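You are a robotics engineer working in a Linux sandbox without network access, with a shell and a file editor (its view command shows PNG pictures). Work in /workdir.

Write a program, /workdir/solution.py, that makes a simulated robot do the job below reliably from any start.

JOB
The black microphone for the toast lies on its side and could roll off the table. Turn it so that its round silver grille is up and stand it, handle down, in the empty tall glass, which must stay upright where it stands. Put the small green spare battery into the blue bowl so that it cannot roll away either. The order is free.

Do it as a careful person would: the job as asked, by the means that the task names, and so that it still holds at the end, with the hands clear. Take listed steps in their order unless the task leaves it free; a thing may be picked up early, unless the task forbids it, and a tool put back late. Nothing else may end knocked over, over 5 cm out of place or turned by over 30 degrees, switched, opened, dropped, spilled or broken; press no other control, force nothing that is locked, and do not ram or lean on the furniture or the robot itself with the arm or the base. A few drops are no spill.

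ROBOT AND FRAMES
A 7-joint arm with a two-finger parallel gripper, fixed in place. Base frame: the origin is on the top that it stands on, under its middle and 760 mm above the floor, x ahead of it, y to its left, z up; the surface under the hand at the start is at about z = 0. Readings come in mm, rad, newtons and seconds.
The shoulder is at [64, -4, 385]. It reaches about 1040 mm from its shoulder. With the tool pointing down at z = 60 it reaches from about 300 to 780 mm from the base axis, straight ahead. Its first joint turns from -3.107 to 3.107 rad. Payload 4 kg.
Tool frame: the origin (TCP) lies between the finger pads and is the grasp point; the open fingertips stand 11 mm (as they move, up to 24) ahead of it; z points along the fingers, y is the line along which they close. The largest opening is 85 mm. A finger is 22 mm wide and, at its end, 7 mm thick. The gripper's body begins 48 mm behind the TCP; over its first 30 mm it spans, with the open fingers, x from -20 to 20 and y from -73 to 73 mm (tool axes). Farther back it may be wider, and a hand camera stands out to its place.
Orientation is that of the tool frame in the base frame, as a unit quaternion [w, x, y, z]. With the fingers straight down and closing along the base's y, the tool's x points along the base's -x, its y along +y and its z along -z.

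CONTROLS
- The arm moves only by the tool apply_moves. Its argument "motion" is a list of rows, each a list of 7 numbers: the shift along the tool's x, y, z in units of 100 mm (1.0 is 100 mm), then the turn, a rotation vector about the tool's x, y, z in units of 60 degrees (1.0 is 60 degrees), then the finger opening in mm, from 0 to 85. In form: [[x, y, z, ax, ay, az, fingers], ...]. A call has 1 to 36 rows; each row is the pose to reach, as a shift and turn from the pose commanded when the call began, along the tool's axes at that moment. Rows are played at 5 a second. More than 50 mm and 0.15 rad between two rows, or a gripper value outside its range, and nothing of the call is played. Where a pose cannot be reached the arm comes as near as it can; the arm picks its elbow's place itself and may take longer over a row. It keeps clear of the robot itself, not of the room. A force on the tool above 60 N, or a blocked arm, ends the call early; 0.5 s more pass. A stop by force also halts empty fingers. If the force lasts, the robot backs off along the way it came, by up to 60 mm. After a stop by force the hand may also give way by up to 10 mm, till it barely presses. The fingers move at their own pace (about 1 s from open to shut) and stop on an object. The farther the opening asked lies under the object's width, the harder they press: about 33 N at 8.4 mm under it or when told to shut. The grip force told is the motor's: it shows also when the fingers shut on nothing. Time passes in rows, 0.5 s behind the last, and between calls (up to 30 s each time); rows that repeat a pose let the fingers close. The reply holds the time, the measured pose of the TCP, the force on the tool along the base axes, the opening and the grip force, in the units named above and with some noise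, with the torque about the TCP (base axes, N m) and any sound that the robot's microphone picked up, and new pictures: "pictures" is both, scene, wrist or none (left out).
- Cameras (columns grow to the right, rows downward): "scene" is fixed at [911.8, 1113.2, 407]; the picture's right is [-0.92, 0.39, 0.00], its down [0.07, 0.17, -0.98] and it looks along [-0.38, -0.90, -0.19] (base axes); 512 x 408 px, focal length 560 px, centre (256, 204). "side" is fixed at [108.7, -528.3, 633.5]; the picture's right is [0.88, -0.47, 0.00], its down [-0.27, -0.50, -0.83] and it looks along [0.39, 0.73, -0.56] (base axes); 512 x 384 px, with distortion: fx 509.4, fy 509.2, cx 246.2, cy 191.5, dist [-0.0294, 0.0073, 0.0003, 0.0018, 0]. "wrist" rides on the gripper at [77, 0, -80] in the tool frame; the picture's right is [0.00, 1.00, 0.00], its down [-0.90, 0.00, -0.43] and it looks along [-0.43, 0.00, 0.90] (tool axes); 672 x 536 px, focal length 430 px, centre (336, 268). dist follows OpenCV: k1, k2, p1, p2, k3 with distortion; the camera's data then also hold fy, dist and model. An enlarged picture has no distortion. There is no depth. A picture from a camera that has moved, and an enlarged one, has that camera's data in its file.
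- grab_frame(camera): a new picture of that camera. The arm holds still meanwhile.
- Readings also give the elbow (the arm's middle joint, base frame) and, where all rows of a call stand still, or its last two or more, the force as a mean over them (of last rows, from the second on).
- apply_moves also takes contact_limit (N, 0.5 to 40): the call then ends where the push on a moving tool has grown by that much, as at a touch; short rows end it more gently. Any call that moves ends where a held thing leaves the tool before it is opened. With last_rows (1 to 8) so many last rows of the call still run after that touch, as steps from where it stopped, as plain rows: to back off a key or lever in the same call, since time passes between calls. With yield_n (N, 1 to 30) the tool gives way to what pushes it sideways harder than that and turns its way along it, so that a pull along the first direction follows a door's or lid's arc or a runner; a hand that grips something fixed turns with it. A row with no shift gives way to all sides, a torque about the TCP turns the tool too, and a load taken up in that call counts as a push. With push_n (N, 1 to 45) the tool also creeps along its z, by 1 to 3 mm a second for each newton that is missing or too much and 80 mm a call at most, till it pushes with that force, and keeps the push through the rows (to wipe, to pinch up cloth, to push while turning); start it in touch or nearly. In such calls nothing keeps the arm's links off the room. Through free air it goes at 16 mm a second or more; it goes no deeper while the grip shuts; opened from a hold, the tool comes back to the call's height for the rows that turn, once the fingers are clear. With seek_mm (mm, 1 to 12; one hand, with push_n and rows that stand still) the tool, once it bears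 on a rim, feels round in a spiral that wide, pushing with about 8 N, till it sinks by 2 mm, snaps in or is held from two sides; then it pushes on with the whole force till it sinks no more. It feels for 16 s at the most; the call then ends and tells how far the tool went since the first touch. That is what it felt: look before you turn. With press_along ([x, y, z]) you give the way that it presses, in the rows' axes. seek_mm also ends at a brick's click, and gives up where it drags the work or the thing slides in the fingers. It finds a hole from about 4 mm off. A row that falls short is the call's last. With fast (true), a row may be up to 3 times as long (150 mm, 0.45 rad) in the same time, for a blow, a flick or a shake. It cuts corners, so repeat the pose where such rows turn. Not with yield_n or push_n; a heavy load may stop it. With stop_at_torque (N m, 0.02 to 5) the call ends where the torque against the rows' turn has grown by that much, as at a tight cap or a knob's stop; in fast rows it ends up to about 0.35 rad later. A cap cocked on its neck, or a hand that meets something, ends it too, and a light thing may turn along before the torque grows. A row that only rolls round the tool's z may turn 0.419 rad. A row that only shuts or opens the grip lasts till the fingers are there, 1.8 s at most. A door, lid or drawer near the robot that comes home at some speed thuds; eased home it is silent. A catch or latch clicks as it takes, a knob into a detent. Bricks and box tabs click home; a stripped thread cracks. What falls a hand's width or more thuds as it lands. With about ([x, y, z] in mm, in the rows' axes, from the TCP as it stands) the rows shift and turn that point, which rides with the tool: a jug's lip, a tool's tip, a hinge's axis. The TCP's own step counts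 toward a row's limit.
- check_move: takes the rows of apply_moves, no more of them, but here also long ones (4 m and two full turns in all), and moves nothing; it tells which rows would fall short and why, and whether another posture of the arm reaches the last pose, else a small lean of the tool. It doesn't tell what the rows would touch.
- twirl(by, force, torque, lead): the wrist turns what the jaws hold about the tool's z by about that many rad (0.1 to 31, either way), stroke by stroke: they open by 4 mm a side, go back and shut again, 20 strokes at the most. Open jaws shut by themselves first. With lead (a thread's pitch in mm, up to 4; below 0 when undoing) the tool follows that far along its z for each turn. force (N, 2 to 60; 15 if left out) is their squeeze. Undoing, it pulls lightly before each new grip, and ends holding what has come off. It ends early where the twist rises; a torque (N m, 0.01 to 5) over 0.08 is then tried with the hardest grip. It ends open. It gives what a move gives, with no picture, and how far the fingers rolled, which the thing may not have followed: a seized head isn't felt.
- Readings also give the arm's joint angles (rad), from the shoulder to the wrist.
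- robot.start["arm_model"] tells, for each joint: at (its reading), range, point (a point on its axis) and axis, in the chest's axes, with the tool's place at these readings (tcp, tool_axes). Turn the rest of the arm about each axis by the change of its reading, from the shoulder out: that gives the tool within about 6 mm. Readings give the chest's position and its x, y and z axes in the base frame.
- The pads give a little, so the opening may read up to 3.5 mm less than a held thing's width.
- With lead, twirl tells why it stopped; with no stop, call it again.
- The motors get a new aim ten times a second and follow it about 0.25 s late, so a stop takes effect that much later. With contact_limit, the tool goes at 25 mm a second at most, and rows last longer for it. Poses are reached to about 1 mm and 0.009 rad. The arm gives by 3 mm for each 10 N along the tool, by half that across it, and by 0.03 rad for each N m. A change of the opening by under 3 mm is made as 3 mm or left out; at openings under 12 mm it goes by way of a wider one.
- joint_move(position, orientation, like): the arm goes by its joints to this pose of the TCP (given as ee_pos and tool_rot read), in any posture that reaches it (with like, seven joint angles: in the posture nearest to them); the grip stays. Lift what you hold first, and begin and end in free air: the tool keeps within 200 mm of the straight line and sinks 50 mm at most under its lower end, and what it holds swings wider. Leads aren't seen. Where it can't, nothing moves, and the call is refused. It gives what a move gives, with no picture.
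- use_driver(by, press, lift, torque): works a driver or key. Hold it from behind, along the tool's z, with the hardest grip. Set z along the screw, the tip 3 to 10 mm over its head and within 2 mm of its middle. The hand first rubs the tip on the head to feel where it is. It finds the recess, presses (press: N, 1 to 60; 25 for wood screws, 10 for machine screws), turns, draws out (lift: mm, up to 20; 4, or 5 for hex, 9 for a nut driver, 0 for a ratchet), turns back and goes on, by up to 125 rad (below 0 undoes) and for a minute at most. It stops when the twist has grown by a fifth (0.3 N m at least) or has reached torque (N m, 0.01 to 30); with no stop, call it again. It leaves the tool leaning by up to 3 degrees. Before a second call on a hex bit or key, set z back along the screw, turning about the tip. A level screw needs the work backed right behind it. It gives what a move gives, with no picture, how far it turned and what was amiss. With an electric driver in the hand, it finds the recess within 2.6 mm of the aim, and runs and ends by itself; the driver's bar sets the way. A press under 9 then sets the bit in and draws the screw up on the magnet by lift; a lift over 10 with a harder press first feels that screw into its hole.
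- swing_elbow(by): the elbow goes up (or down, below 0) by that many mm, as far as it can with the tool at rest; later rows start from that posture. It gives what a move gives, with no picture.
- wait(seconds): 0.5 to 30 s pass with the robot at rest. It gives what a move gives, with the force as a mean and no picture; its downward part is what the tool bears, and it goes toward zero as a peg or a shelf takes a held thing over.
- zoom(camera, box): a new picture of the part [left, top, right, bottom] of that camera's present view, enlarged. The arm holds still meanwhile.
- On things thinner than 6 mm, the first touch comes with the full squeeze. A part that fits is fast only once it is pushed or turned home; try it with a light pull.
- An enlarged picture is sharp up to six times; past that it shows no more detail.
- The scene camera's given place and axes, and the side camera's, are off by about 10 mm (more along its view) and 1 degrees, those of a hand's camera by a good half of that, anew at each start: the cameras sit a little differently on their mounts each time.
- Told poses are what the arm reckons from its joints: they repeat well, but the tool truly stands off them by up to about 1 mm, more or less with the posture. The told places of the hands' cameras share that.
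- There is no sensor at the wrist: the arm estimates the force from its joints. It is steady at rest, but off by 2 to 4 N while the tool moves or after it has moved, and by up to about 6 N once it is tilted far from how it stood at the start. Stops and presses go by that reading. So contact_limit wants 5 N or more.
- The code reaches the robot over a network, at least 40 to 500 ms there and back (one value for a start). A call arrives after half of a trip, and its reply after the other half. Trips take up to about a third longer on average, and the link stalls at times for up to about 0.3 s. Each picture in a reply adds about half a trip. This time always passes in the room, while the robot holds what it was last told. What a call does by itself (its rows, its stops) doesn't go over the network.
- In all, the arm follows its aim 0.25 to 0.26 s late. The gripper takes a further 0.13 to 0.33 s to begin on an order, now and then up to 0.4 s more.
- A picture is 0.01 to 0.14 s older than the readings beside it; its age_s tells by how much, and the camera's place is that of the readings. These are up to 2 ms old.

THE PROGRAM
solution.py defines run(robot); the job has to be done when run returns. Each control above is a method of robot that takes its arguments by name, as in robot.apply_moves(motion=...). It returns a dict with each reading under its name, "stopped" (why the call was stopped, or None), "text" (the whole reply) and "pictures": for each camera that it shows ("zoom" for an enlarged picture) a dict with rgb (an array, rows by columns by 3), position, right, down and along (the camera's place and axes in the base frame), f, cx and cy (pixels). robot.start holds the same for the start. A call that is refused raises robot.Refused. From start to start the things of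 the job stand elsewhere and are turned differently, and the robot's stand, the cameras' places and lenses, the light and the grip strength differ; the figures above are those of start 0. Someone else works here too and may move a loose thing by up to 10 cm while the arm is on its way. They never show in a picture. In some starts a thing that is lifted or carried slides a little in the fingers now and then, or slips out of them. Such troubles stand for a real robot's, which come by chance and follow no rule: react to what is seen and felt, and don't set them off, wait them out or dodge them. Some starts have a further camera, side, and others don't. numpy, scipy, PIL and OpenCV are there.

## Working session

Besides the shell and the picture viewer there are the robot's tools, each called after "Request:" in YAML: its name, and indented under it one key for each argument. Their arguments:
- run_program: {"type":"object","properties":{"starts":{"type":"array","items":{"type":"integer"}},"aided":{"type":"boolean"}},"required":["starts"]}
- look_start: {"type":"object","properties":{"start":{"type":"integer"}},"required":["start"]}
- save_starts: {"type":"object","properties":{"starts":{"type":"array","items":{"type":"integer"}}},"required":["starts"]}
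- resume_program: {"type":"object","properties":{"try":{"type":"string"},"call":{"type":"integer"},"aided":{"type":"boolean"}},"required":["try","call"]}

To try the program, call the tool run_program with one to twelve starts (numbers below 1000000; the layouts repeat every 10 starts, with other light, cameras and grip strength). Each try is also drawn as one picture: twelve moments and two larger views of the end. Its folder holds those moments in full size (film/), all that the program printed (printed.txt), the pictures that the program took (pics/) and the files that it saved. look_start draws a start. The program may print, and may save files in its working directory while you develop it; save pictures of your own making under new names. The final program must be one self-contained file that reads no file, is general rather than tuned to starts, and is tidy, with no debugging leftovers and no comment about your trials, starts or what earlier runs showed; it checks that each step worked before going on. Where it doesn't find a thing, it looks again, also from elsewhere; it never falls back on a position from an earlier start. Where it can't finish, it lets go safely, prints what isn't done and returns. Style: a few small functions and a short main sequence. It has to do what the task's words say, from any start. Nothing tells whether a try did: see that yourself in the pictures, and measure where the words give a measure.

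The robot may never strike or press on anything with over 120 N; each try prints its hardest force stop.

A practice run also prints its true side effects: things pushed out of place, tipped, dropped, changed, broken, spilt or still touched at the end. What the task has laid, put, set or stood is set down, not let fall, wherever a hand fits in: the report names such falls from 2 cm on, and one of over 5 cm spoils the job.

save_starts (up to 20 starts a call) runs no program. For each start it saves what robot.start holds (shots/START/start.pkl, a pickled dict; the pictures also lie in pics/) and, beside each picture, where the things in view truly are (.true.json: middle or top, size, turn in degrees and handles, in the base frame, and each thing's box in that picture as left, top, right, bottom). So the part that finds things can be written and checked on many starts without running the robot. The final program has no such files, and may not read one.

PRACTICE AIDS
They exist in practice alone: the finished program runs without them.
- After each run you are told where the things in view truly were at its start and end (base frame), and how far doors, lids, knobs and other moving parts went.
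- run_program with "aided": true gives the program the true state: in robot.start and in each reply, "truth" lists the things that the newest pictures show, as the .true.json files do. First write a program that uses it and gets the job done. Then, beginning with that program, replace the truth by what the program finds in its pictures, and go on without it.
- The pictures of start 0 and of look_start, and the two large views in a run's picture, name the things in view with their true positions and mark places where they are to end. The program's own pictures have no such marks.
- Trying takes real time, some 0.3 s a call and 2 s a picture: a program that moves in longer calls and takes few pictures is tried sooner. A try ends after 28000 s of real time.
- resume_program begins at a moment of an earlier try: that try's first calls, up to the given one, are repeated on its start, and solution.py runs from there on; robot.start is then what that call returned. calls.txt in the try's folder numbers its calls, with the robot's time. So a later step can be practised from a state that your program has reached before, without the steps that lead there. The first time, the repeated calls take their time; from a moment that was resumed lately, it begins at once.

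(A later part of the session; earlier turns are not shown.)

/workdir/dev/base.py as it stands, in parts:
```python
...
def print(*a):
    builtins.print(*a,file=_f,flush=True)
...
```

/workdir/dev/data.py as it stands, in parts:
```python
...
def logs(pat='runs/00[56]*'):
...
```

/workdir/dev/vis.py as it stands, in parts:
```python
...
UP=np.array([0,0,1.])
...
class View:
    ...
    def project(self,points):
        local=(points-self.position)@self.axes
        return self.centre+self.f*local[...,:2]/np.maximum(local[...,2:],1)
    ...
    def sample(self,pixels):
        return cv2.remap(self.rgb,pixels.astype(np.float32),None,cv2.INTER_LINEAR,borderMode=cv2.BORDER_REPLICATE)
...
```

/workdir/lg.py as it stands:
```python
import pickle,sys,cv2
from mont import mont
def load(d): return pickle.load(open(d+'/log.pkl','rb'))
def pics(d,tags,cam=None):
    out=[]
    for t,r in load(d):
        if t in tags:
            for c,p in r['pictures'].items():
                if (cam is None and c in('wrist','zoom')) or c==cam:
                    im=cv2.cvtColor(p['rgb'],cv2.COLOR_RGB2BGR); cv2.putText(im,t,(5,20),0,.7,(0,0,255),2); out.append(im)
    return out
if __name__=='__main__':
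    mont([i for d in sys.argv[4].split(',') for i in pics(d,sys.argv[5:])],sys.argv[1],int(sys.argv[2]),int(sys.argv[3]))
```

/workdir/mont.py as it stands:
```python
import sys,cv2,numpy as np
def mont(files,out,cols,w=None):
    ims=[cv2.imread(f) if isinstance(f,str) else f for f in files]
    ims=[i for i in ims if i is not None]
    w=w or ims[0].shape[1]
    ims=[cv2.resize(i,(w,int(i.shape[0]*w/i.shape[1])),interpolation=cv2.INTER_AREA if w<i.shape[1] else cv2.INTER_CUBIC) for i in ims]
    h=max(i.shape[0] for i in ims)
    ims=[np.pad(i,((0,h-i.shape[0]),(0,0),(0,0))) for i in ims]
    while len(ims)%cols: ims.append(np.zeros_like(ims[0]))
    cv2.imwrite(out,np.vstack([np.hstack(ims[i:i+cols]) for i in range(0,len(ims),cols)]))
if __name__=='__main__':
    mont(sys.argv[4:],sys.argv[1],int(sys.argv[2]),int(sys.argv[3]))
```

View /workdir/v/a.png

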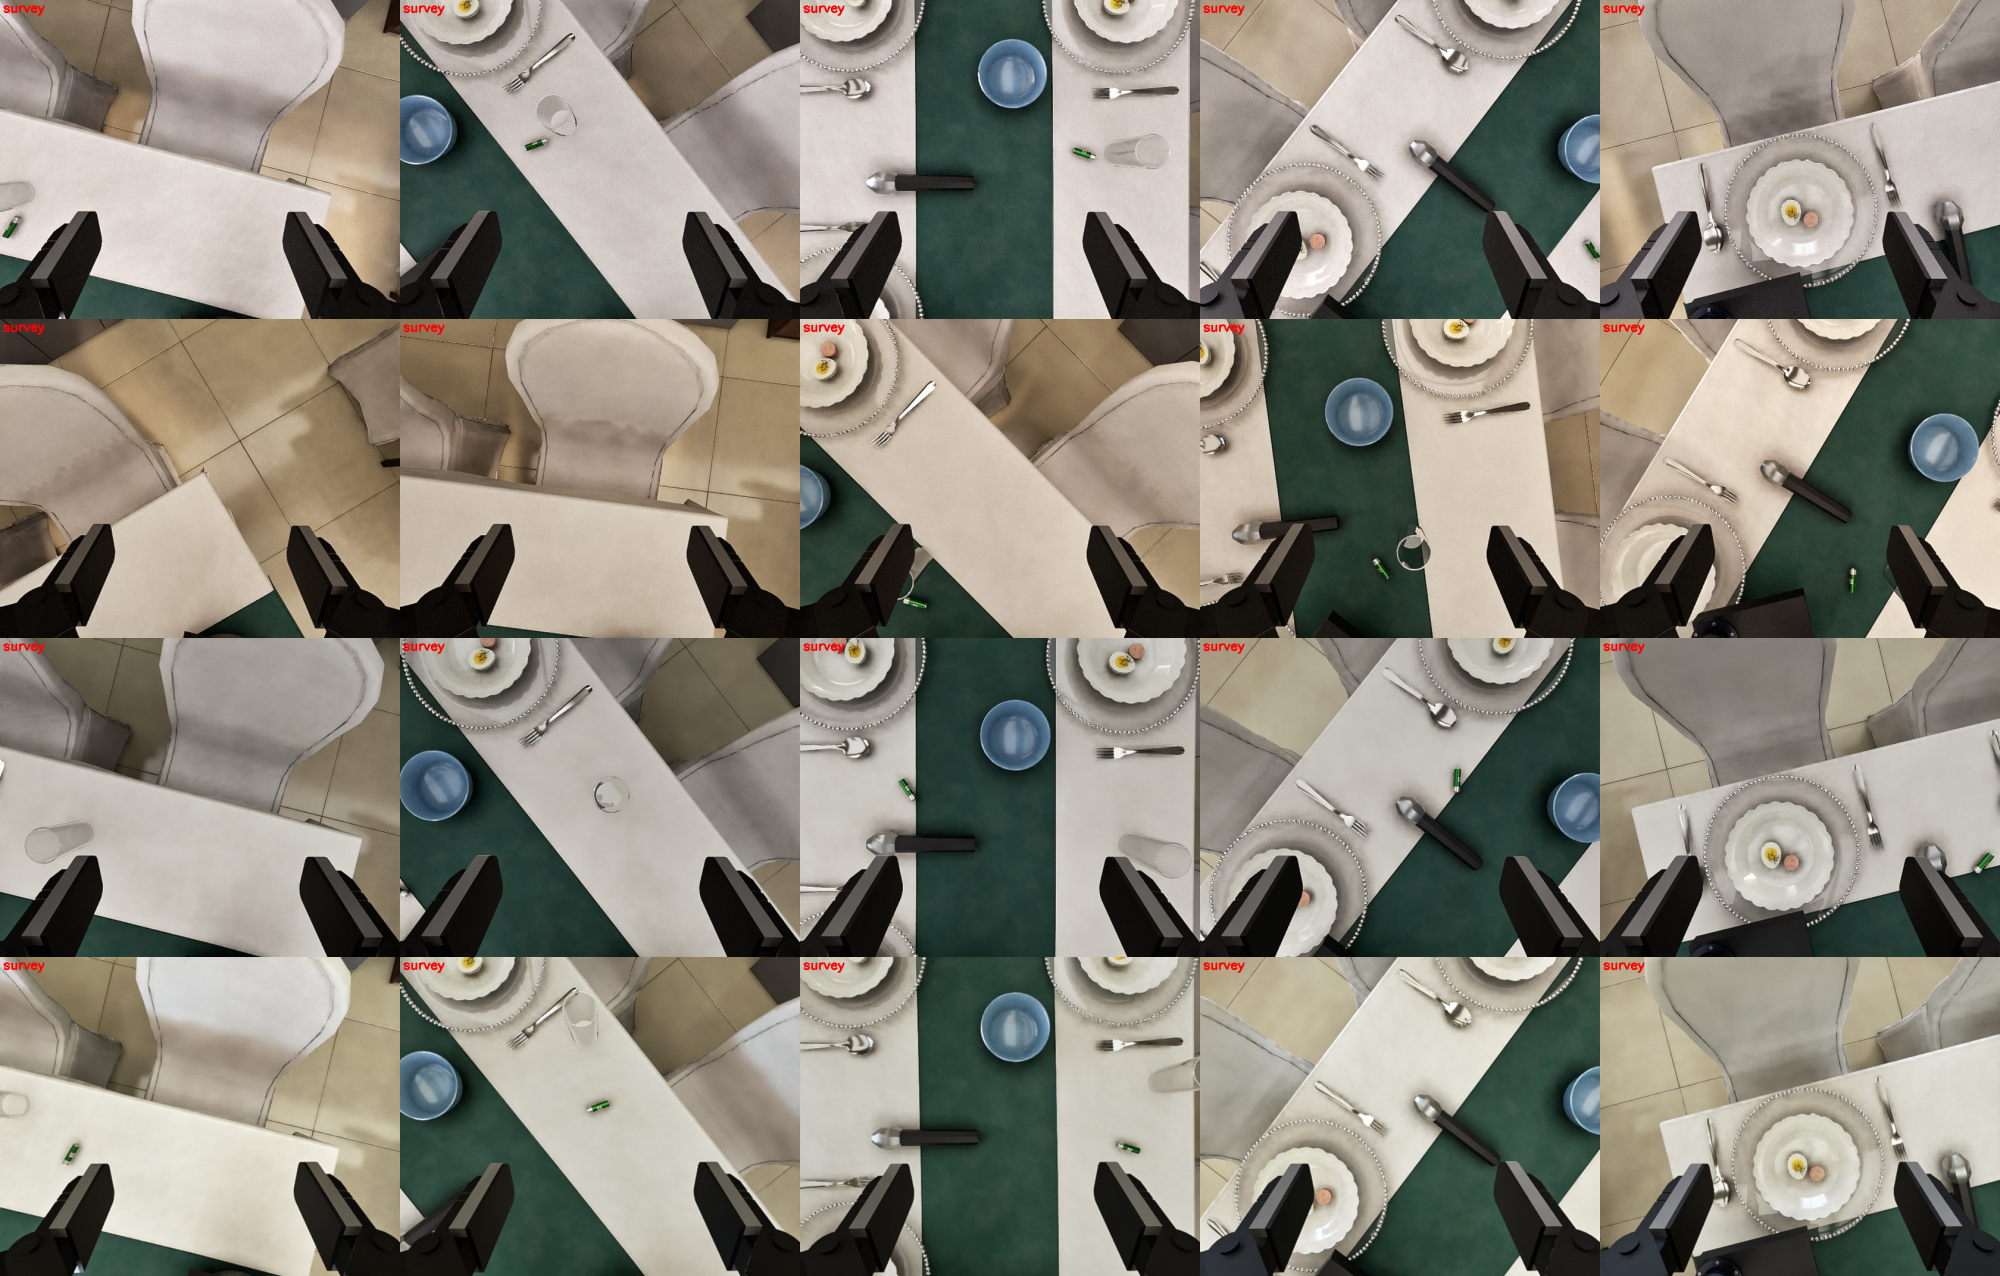

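View /workdir/v/b.png

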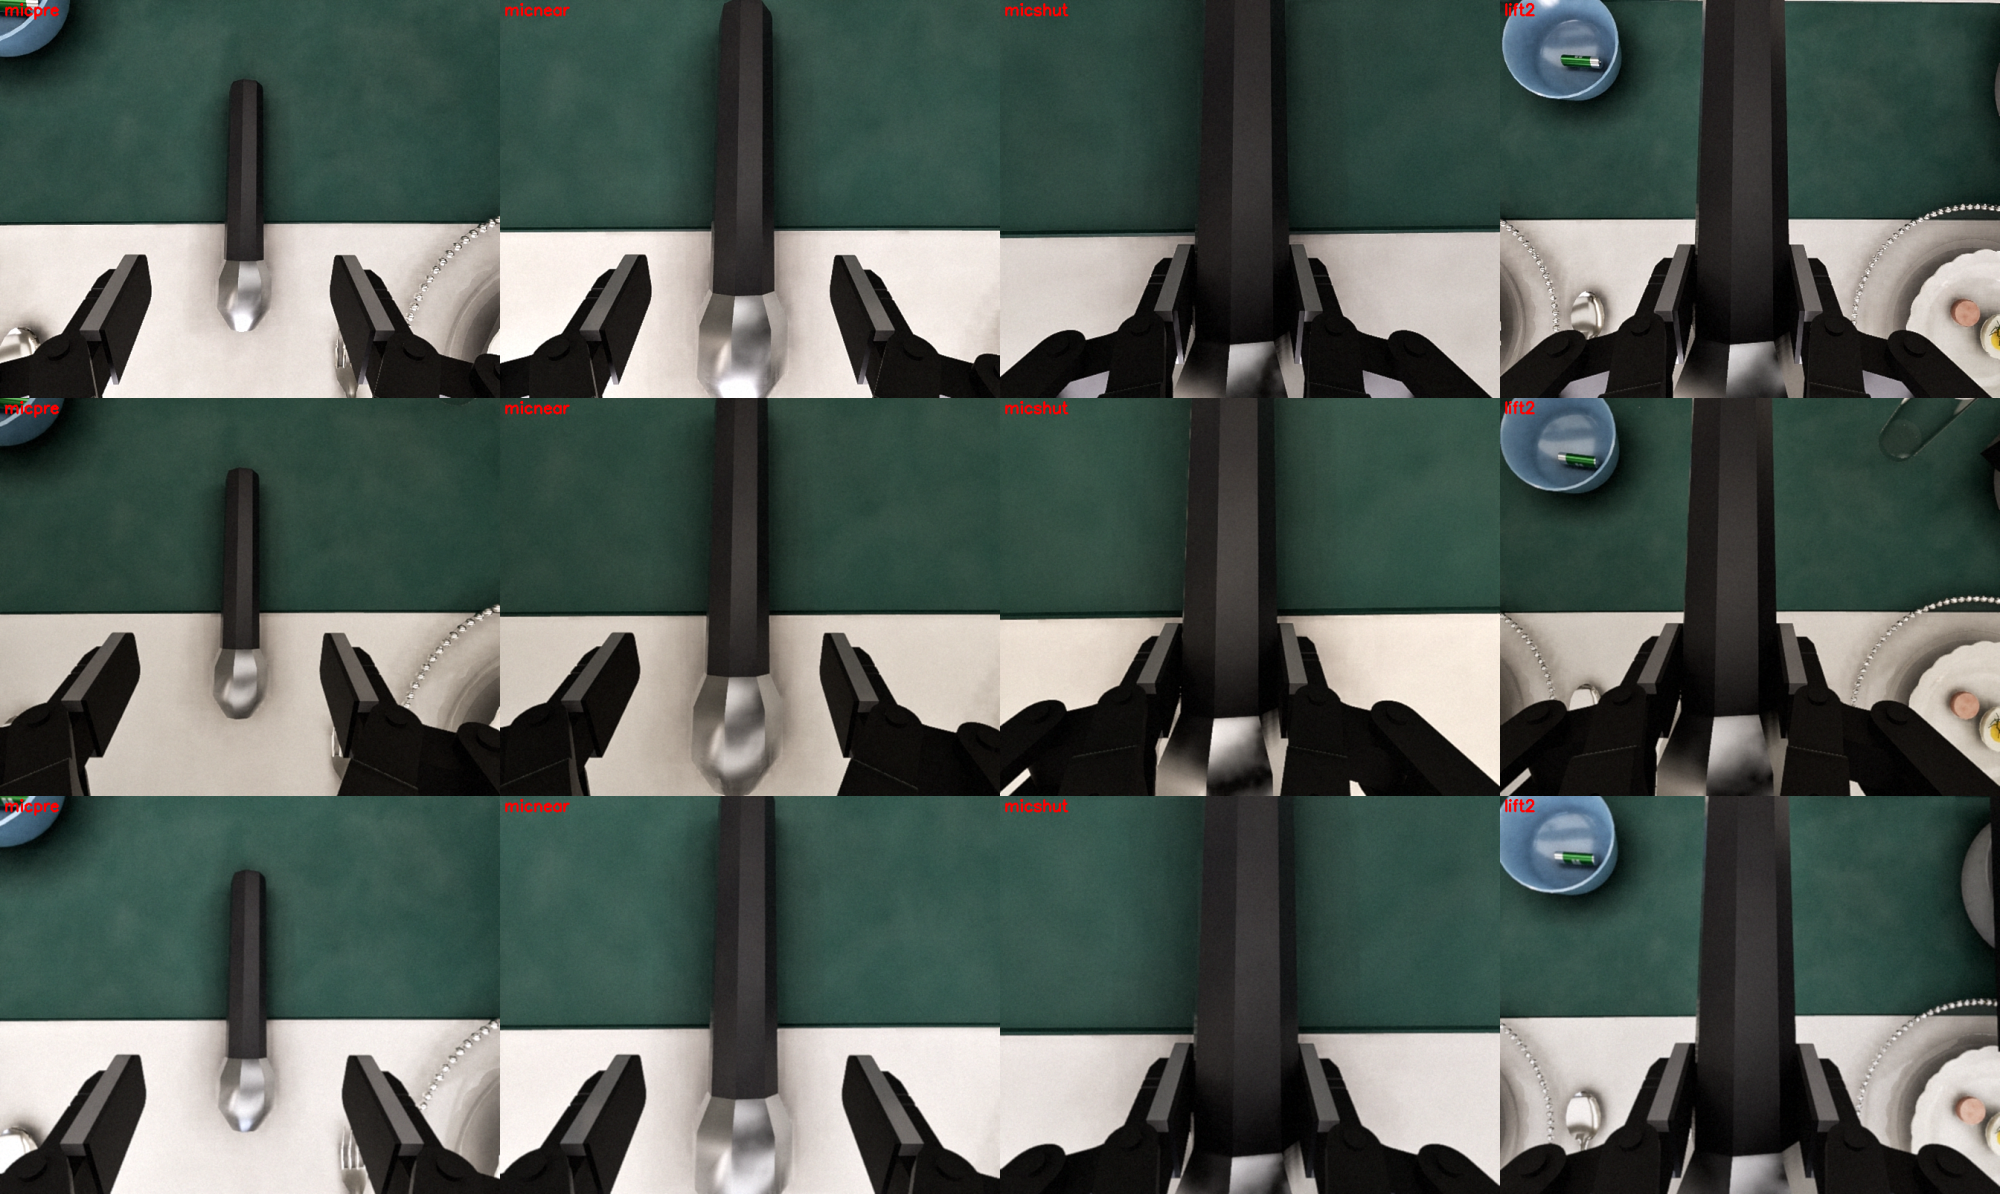

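```bash
cd /workdir && python3 lg.py v/a.png 5 400 runs/006_start1,runs/006_start6,runs/006_start8,runs/006_start13,runs/006_start14,runs/005_start5 lift2 standoff atrim in back; grep -h "OBJ microphone" runs/006_start1/dbg.txt runs/006_start6/dbg.txt runs/006_start8/dbg.txt runs/006_start13/dbg.txt runs/006_start14/dbg.txt runs/005_start5/dbg.txt
```

```text
OBJ microphone [451.0, 159.0, 21.0] 180.0 87 in tool [31.7  0.  28.2]
OBJ microphone [451.0, 160.0, 40.0] -179.0 87 in tool [31.   0.4 27.8]
OBJ microphone [451.0, 160.0, 311.0] -179.0 87 in tool [31.4 -0.1 27.4]
OBJ microphone [459.0, -197.0, 229.0] 128.0 19 in tool [21.4 -0.2 43.6]
OBJ microphone [515.0, -264.0, 259.0] 129.0 0 in tool [22.4 -0.6 43.2]
OBJ microphone [515.0, -262.0, 190.0] 129.0 0 in tool [22.4  0.4 43.5]
OBJ microphone [515.0, -262.0, 120.0] 129.0 0 in tool [22.1  0.5 43.7]
OBJ microphone [515.0, -263.0, 120.0] 129.0 0 in tool [22.1 -0.6 43.9]
OBJ microphone [515.0, -263.0, 120.0] 129.0 0 in tool [ -2.1  -0.2 171.8]
OBJ microphone [431.0, -207.0, 21.0] 135.0 87 in tool [31.7  0.5 27.7]
OBJ microphone [432.0, -206.0, 40.0] 135.0 86 in tool [30.   0.5 27.9]
OBJ microphone [432.0, -206.0, 309.0] 136.0 85 in tool [29.8 -0.2 28.9]
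OBJ microphone [66.0, -151.0, 237.0] 132.0 27 in tool [27.4 -0.7 33.5]
OBJ microphone [131.0, -209.0, 259.0] 133.0 0 in tool [28.  -0.3 34.1]
OBJ microphone [131.0, -209.0, 191.0] 133.0 0 in tool [27.2 -0.5 33.4]
OBJ microphone [131.0, -208.0, 120.0] 133.0 0 in tool [27.7 -0.2 33.5]
OBJ microphone [131.0, -209.0, 120.0] 133.0 0 in tool [27.7 -0.7 33.4]
OBJ microphone [130.0, -209.0, 120.0] 133.0 0 in tool [ 16.4   0.3 162.8]
OBJ microphone [401.0, 159.0, 21.0] -180.0 87 in tool [31.4  0.3 28. ]
OBJ microphone [401.0, 159.0, 41.0] -180.0 87 in tool [31.9  0.3 27.4]
OBJ microphone [403.0, 162.0, 307.0] -179.0 84 in tool [27.4 -0.1 31. ]
OBJ microphone [187.0, -138.0, 239.0] 169.0 31 in tool [27.7  0.2 31.3]
OBJ microphone [274.0, -146.0, 259.0] 170.0 1 in tool [27.4 -0.  31.5]
OBJ microphone [273.0, -147.0, 189.0] 170.0 1 in tool [27.4  0.1 31.2]
OBJ microphone [274.0, -146.0, 120.0] 170.0 0 in tool [27.9 -0.1 30.8]
OBJ microphone [273.0, -146.0, 120.0] 170.0 0 in tool [28.   0.8 30.7]
OBJ microphone [273.0, -146.0, 120.0] 170.0 0 in tool [ 23.7   0.4 161.1]
OBJ microphone [401.0, 159.0, 21.0] 180.0 87 in tool [30.7  0.  27.9]
OBJ microphone [402.0, 160.0, 40.0] -179.0 87 in tool [30.5 -0.5 27.6]
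OBJ microphone [402.0, 160.0, 311.0] -180.0 87 in tool [31.2  0.2 27.1]
OBJ microphone [326.0, -234.0, 239.0] 133.0 29 in tool [29.2 -0.5 29.2]
OBJ microphone [398.0, -288.0, 259.0] 134.0 0 in tool [30.  -0.9 28.7]
OBJ microphone [399.0, -286.0, 191.0] 134.0 0 in tool [29.  -0.6 28.9]
OBJ microphone [398.0, -287.0, 120.0] 134.0 0 in tool [29.7 -0.7 28.8]
OBJ microphone [398.0, -287.0, 120.0] 134.0 0 in tool [29.7 -0.7 28.7]
OBJ microphone [398.0, -287.0, 120.0] 134.0 0 in tool [ 27.   -1.9 160.3]
OBJ microphone [451.0, 159.0, 21.0] -180.0 87 in tool [32.8 -1.  28.1]
OBJ microphone [451.0, 159.0, 36.0] -179.0 82 in tool [29.2 -0.3 32.1]
OBJ microphone [450.0, 160.0, 305.0] -179.0 81 in tool [28.4 -0.1 32.6]
OBJ microphone [536.0, -272.0, 238.0] 108.0 32 in tool [28.5 -0.5 32.6]
OBJ microphone [568.0, -351.0, 259.0] 109.0 0 in tool [28.4  0.2 32.5]
OBJ microphone [567.0, -351.0, 190.0] 109.0 0 in tool [28.9  0.5 32.2]
OBJ microphone [567.0, -352.0, 120.0] 109.0 0 in tool [28.8 -0.1 31.7]
OBJ microphone [565.0, -354.0, 120.0] 109.0 0 in tool [29.5 -1.2 30.2]
OBJ microphone [565.0, -354.0, 120.0] 109.0 0 in tool [ 20.7  -1.4 160.7]
OBJ microphone [451.0, 159.0, 21.0] -180.0 87 in tool [31.7 -0.1 27.5]
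OBJ microphone [451.0, 159.0, 42.0] -180.0 87 in tool [31.7  0.  26.7]
OBJ microphone [450.0, 158.0, 311.0] -180.0 87 in tool [31.2  0.5 27.6]
OBJ microphone [441.0, -222.0, 267.0] 123.0 18 in tool [27.9  0.2 35.9]
OBJ microphone [458.0, -214.0, 270.0] 123.0 5 in tool [28.5 -0.1 36. ]
OBJ microphone [480.0, -303.0, 259.0] 123.0 10 in tool [27.8  0.5 36.2]
OBJ microphone [480.0, -303.0, 242.0] 123.0 10 in tool [28.1  0.1 36. ]
```

View /workdir/v/a.png

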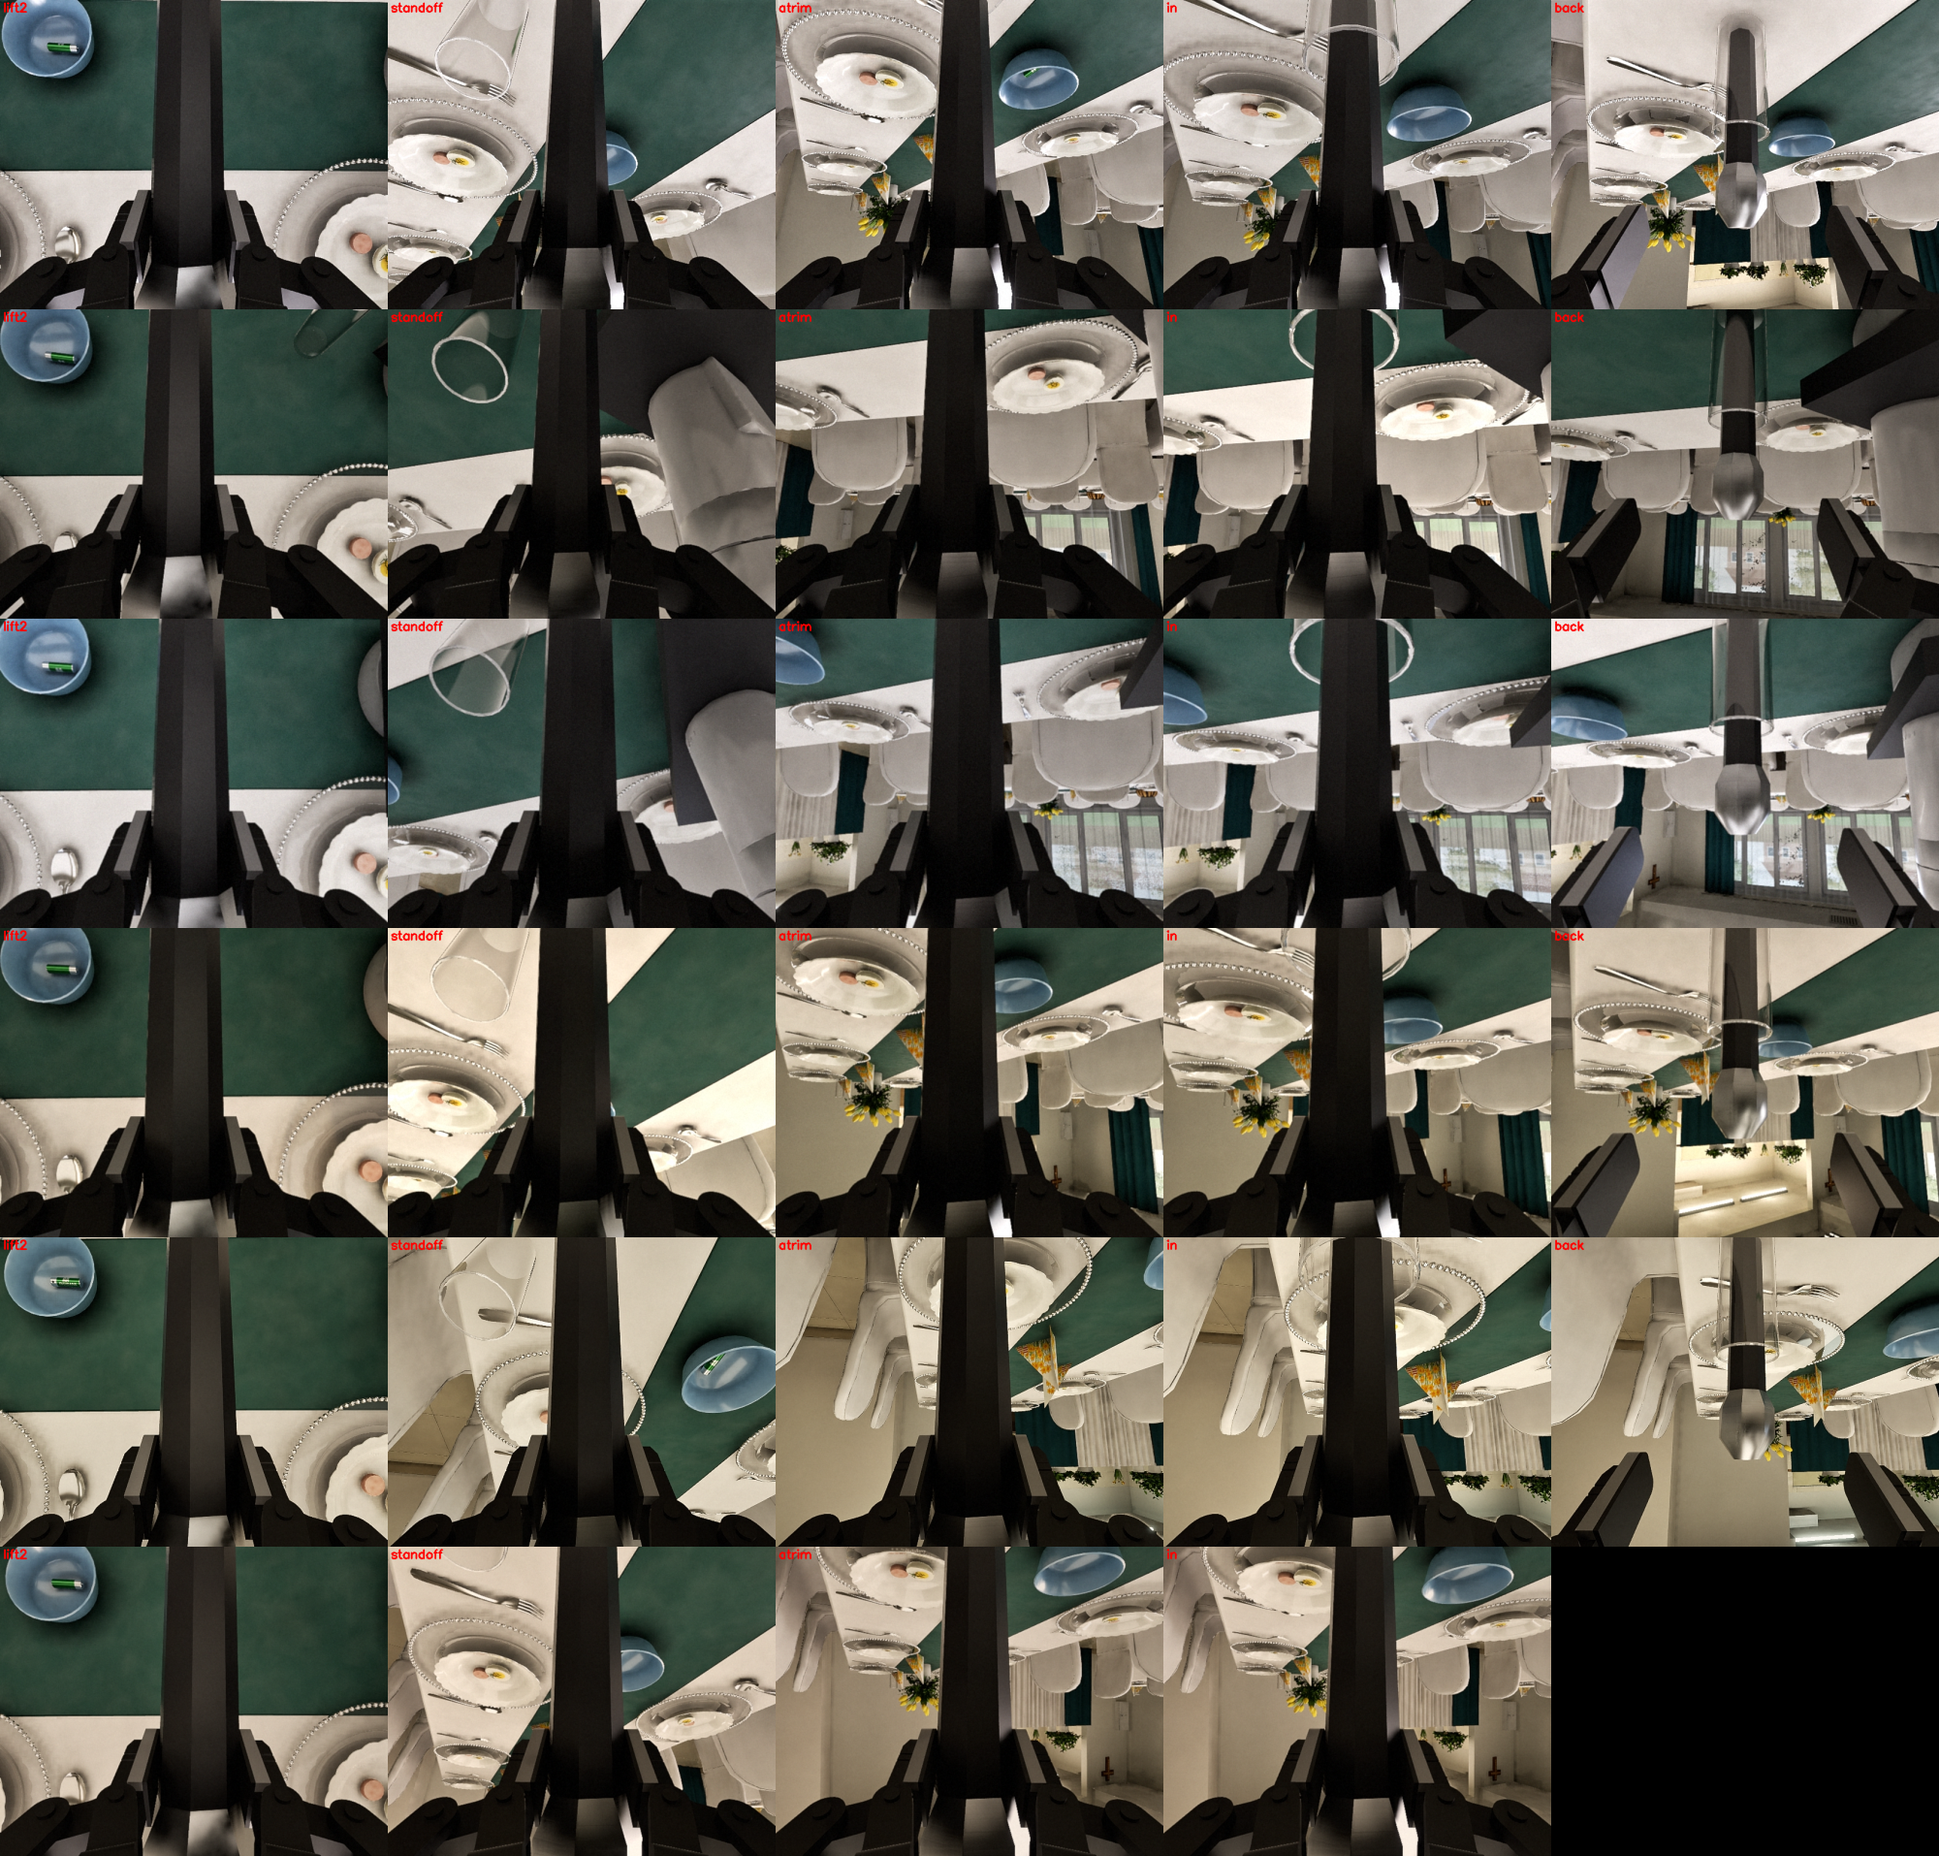

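```bash
cd /workdir/dev && cat > feat.py <<'EOF'
from vis import *; from data import *
import sys; sys.path.insert(0,'/workdir')
from mont import mont
def ramp(x,lo,hi): return np.clip((x-lo)/(hi-lo),0,1)
def green(rgb):
    r,g,b=np.moveaxis(rgb,-1,0)
    return ramp((g-np.maximum(r,b))/(g+15),.22,.32)
def blue(rgb):
    r,g,b=np.moveaxis(rgb,-1,0)
    return ramp((b-r)/(b+15),.12,.2)*ramp((b-g)/(b+15),0,.06)
def black(rgb):
    r,g,b=np.moveaxis(rgb,-1,0)
    return ramp(g,115,85)*ramp((g-r)/(g+15),.2,.12)*ramp((r-b)/(r+15),.35,.25)
if __name__=='__main__':
    out=[]
    for name,L in logs():
        for t,p,T,r in [x for x in L if x[0]==sys.argv[1]][int(sys.argv[2]):][:1]:
            rgb=cv2.GaussianBlur(p['rgb'].astype(np.float32),(0,0),.8)
            f=np.dstack([blue(rgb),green(rgb),black(rgb)])*255
            out+=[p['rgb'][...,::-1].copy(),f.astype(np.uint8)]
    mont(out,'/workdir/v/a.png',6,330)
EOF
python3 feat.py survey 3
```

```text
(no output)
```

View /workdir/v/a.png

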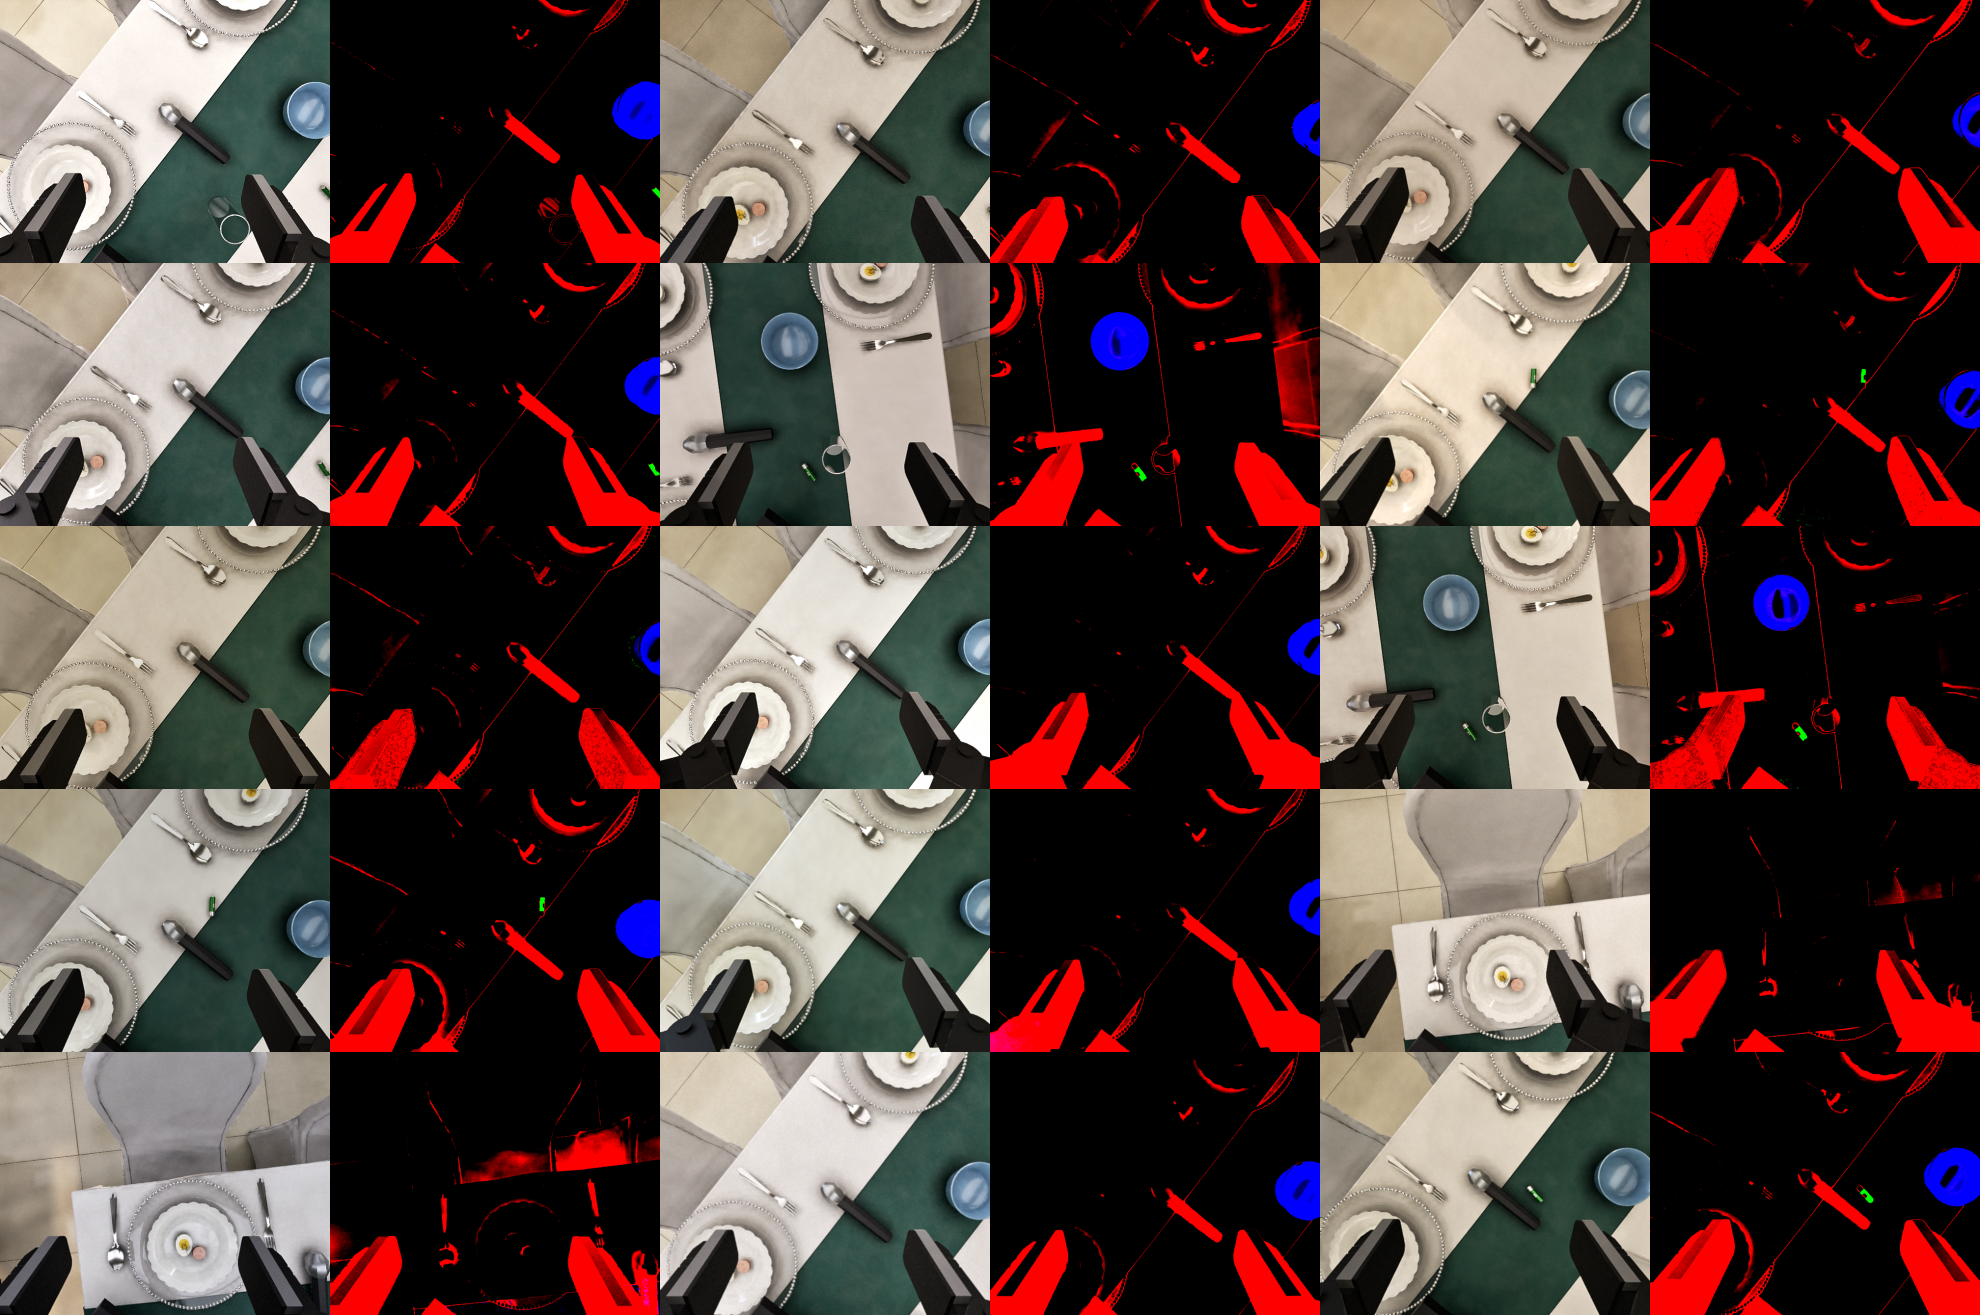

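```bash
cd /workdir/dev && cat > t4.py <<'EOF'
from vis import *; from data import *
M=pickle.load(open('M.pkl','rb'))
for name,L in logs():
    print(name,end=' ')
    for t,p,T,r in L:
        if t in('survey','batnear','overbowl','micpre','micnear','back'):
            print(t[:4],np.percentile(p['rgb'].reshape(-1,3),95,axis=0).astype(int),end='')
    print()
    for t,p,T,r in L:
        if t in('micpre','micnear'):
            v=View(p,M[name]); m=T['microphone']; a=np.radians(m['yaw']-90); a=np.array([np.cos(a),np.sin(a),0]); n=np.cross(UP,a)
            c=np.array(m['centre']); 
            s,w=np.meshgrid(np.arange(-80,40,2.),np.arange(-12,13,2.))
            h=v.sample(v.project(c+s[...,None]*a+w[...,None]*n+UP*10)).reshape(-1,3)
            s,w=np.meshgrid(np.arange(-80,-20,2.),np.r_[-30:-21:2.,22:31:2.])
            f=v.sample(v.project(c+s[...,None]*a+w[...,None]*n)).reshape(-1,3)
            print('     handle',np.percentile(h,10,axis=0),np.percentile(h,95,axis=0),'flank',np.percentile(f,10,axis=0),np.median(f,axis=0))
EOF
python3 t4.py
```

```text
005_start0 surv [228 220 215]surv [237 230 224]surv [255 253 248]surv [254 247 241]surv [255 249 242]batn [239 231 224]over [234 226 221]micp [226 219 214]micn [249 241 236]back [253 246 241]
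     handle [32.43 30.6  31.  ] [56.77 53.54 54.78] flank [30.81 48.31 42.83] [37.19 56.87 51.3 ]
     handle [37.25 35.17 36.06] [60.82 57.3  58.16] flank [36.24 56.66 50.59] [42.96 65.31 58.91]
005_start11 surv [219 207 192]surv [213 202 187]surv [237 224 209]surv [216 205 191]surv [208 197 183]batn [218 207 192]over [218 206 192]micp [200 190 176]micn [206 195 180]back [215 204 189]
     handle [26.02 23.2  21.02] [57.88 53.22 48.4 ] flank [24.99 38.33 30.48] [30.49 45.46 36.9 ]
     handle [26.04 23.94 21.57] [59.84 54.52 49.91] flank [27.19 41.11 33.34] [33.16 48.69 39.7 ]
005_start5 surv [224 206 185]surv [223 205 185]surv [216 199 180]surv [211 195 177]surv [223 206 186]batn [214 197 176]over [210 194 175]micp [240 222 201]micn [211 194 175]
     handle [34.72 30.12 26.05] [62.29 55.74 48.64] flank [31.98 47.29 36.05] [39.2  56.12 43.45]
     handle [28.42 24.84 21.03] [54.05 48.01 41.94] flank [28.25 42.5  31.92] [34.58 49.89 38.26]
006_start1 surv [227 220 215]surv [211 204 199]surv [226 219 214]surv [229 221 216]surv [215 207 202]batn [220 212 207]over [216 208 203]micp [242 234 228]micn [250 241 235]back [242 233 227]
     handle [32.44 30.55 30.68] [63.53 60.14 59.91] flank [30.4  47.06 41.47] [38.19 57.48 50.86]
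     handle [32.89 31.8  31.84] [66.19 63.   62.12] flank [33.3  50.13 44.35] [40.95 61.41 54.01]
006_start12 surv [213 200 192]surv [221 208 199]surv [203 191 182]surv [212 200 191]surv [200 189 181]batn [192 180 171]over [212 200 191]micp [215 203 195]micn [197 185 177]back [187 180 173]
     handle [24.03 22.01 21.56] [46.9  43.35 42.5 ] flank [23.49 37.56 32.07] [29.06 44.79 38.27]
     handle [21.   19.21 18.99] [41.44 37.88 37.32] flank [21.56 35.03 30.02] [26.02 40.72 34.62]
006_start13 surv [220 206 184]surv [239 223 200]surv [226 210 189]surv [247 229 207]surv [229 213 192]batn [211 196 175]over [221 205 185]micp [237 220 198]micn [227 211 189]back [241 227 204]
     handle [29.45 25.89 21.48] [50.91 46.48 40.17] flank [25.26 37.97 28.67] [31.56 47.08 35.7 ]
     handle [26.41 23.86 19.42] [48.04 43.36 37.1 ] flank [22.34 34.52 25.76] [29.39 44.01 33.08]
006_start14 surv [211 199 179]surv [240 227 204]surv [219 208 187]surv [208 197 178]surv [237 224 202]batn [217 205 183]over [222 210 189]micp [216 204 185]micn [221 209 188]back [225 214 192]
     handle [31.64 27.96 23.15] [65.15 59.12 50.85] flank [30.22 43.71 31.87] [37.08 53.07 40.11]
     handle [32.81 29.21 24.09] [66.93 60.49 51.85] flank [32.6  46.99 34.42] [39.71 55.67 41.83]
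006_start15 surv [253 248 240]surv [253 249 240]surv [255 254 250]surv [243 239 231]surv [246 242 233]batn [235 230 222]over [253 249 240]micp [234 230 222]micn [233 228 221]back [247 243 235]
     handle [35.39 32.75 31.2 ] [74.28 68.91 66.12] flank [34.55 51.48 43.18] [40.73 59.18 50.42]
     handle [34.15 31.48 30.16] [74.21 69.32 66.61] flank [35.48 52.36 44.18] [42.11 60.25 51.59]
006_start2 surv [208 195 179]surv [210 198 182]surv [215 203 186]surv [222 210 193]surv [235 221 204]batn [209 195 178]over [210 197 181]micp [214 200 184]micn [198 184 168]back [219 211 196]
     handle [29.79 25.56 22.52] [56.59 49.75 44.88] flank [26.99 39.01 30.17] [31.94 45.57 35.88]
     handle [26.26 22.74 19.07] [50.63 44.29 39.56] flank [25.73 37.23 28.96] [31.01 43.89 34.09]
006_start3 surv [205 201 193]surv [198 193 186]surv [206 202 195]surv [203 200 193]surv [204 201 194]batn [193 189 181]over [209 204 197]micp [212 209 201]micn [203 198 191]back [217 215 204]
     handle [23.49 22.81 22.45] [42.31 40.88 41.  ] flank [20.   34.55 29.91] [25.25 41.91 36.47]
     handle [20.68 20.03 20.09] [39.71 38.47 38.71] flank [19.67 33.68 29.21] [24.5  40.41 35.07]
006_start4 surv [231 228 217]surv [210 207 197]surv [209 207 196]surv [227 225 215]surv [220 218 208]batn [215 212 201]over [221 218 207]micp [210 208 198]micn [214 212 201]back [222 218 206]
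     handle [28.52 28.74 25.57] [57.9  56.   50.34] flank [27.42 44.42 35.32] [34.31 53.84 43.89]
     handle [29.26 28.58 26.49] [59.11 57.29 51.72] flank [30.08 48.34 38.9 ] [35.91 55.08 45.12]
006_start6 surv [213 204 193]surv [221 211 200]surv [224 215 204]surv [234 224 213]surv [223 213 202]batn [217 206 195]over [211 201 190]micp [210 201 191]micn [217 207 196]back [205 197 188]
     handle [26.13 24.61 23.41] [60.94 57.   54.75] flank [25.94 39.41 32.62] [32.9  50.37 42.31]
     handle [25.56 24.31 23.27] [63.01 59.   56.36] flank [28.85 43.9  37.04] [36.01 53.14 45.19]
006_start7 surv [219 217 221]surv [197 196 199]surv [197 196 199]surv [210 208 212]surv [204 199 202]batn [207 204 208]over [203 201 204]micp [183 181 185]micn [201 198 202]back [207 207 208]
     handle [17.18 17.5  20.84] [46.37 46.64 51.91] flank [17.4  32.09 31.95] [22.99 39.38 38.83]
     handle [18.52 18.93 22.99] [52.57 52.82 58.64] flank [21.9  38.17 38.  ] [27.78 45.81 45.12]
006_start8 surv [239 232 228]surv [238 231 227]surv [249 243 239]surv [235 229 225]surv [255 255 252]batn [220 213 209]over [233 226 222]micp [248 241 238]micn [246 240 236]back [239 233 230]
     handle [37.   35.12 35.62] [65.54 62.71 63.38] flank [34.45 54.4  47.96] [42.63 65.1  58.14]
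     handle [35.89 34.28 35.05] [65.29 61.85 62.52] flank [36.99 56.42 50.48] [44.07 66.62 59.93]
006_start9 surv [206 195 179]surv [208 197 180]surv [218 206 189]surv [222 210 193]surv [207 196 180]batn [184 174 159]over [193 182 165]micp [192 182 167]micn [195 185 169]back [223 213 198]
     handle [20.58 19.47 17.37] [40.46 38.17 34.78] flank [18.87 31.11 24.41] [24.74 39.8  31.49]
     handle [21.12 20.07 17.88] [39.44 37.22 33.97] flank [20.85 35.11 27.45] [26.06 41.57 32.78]
```

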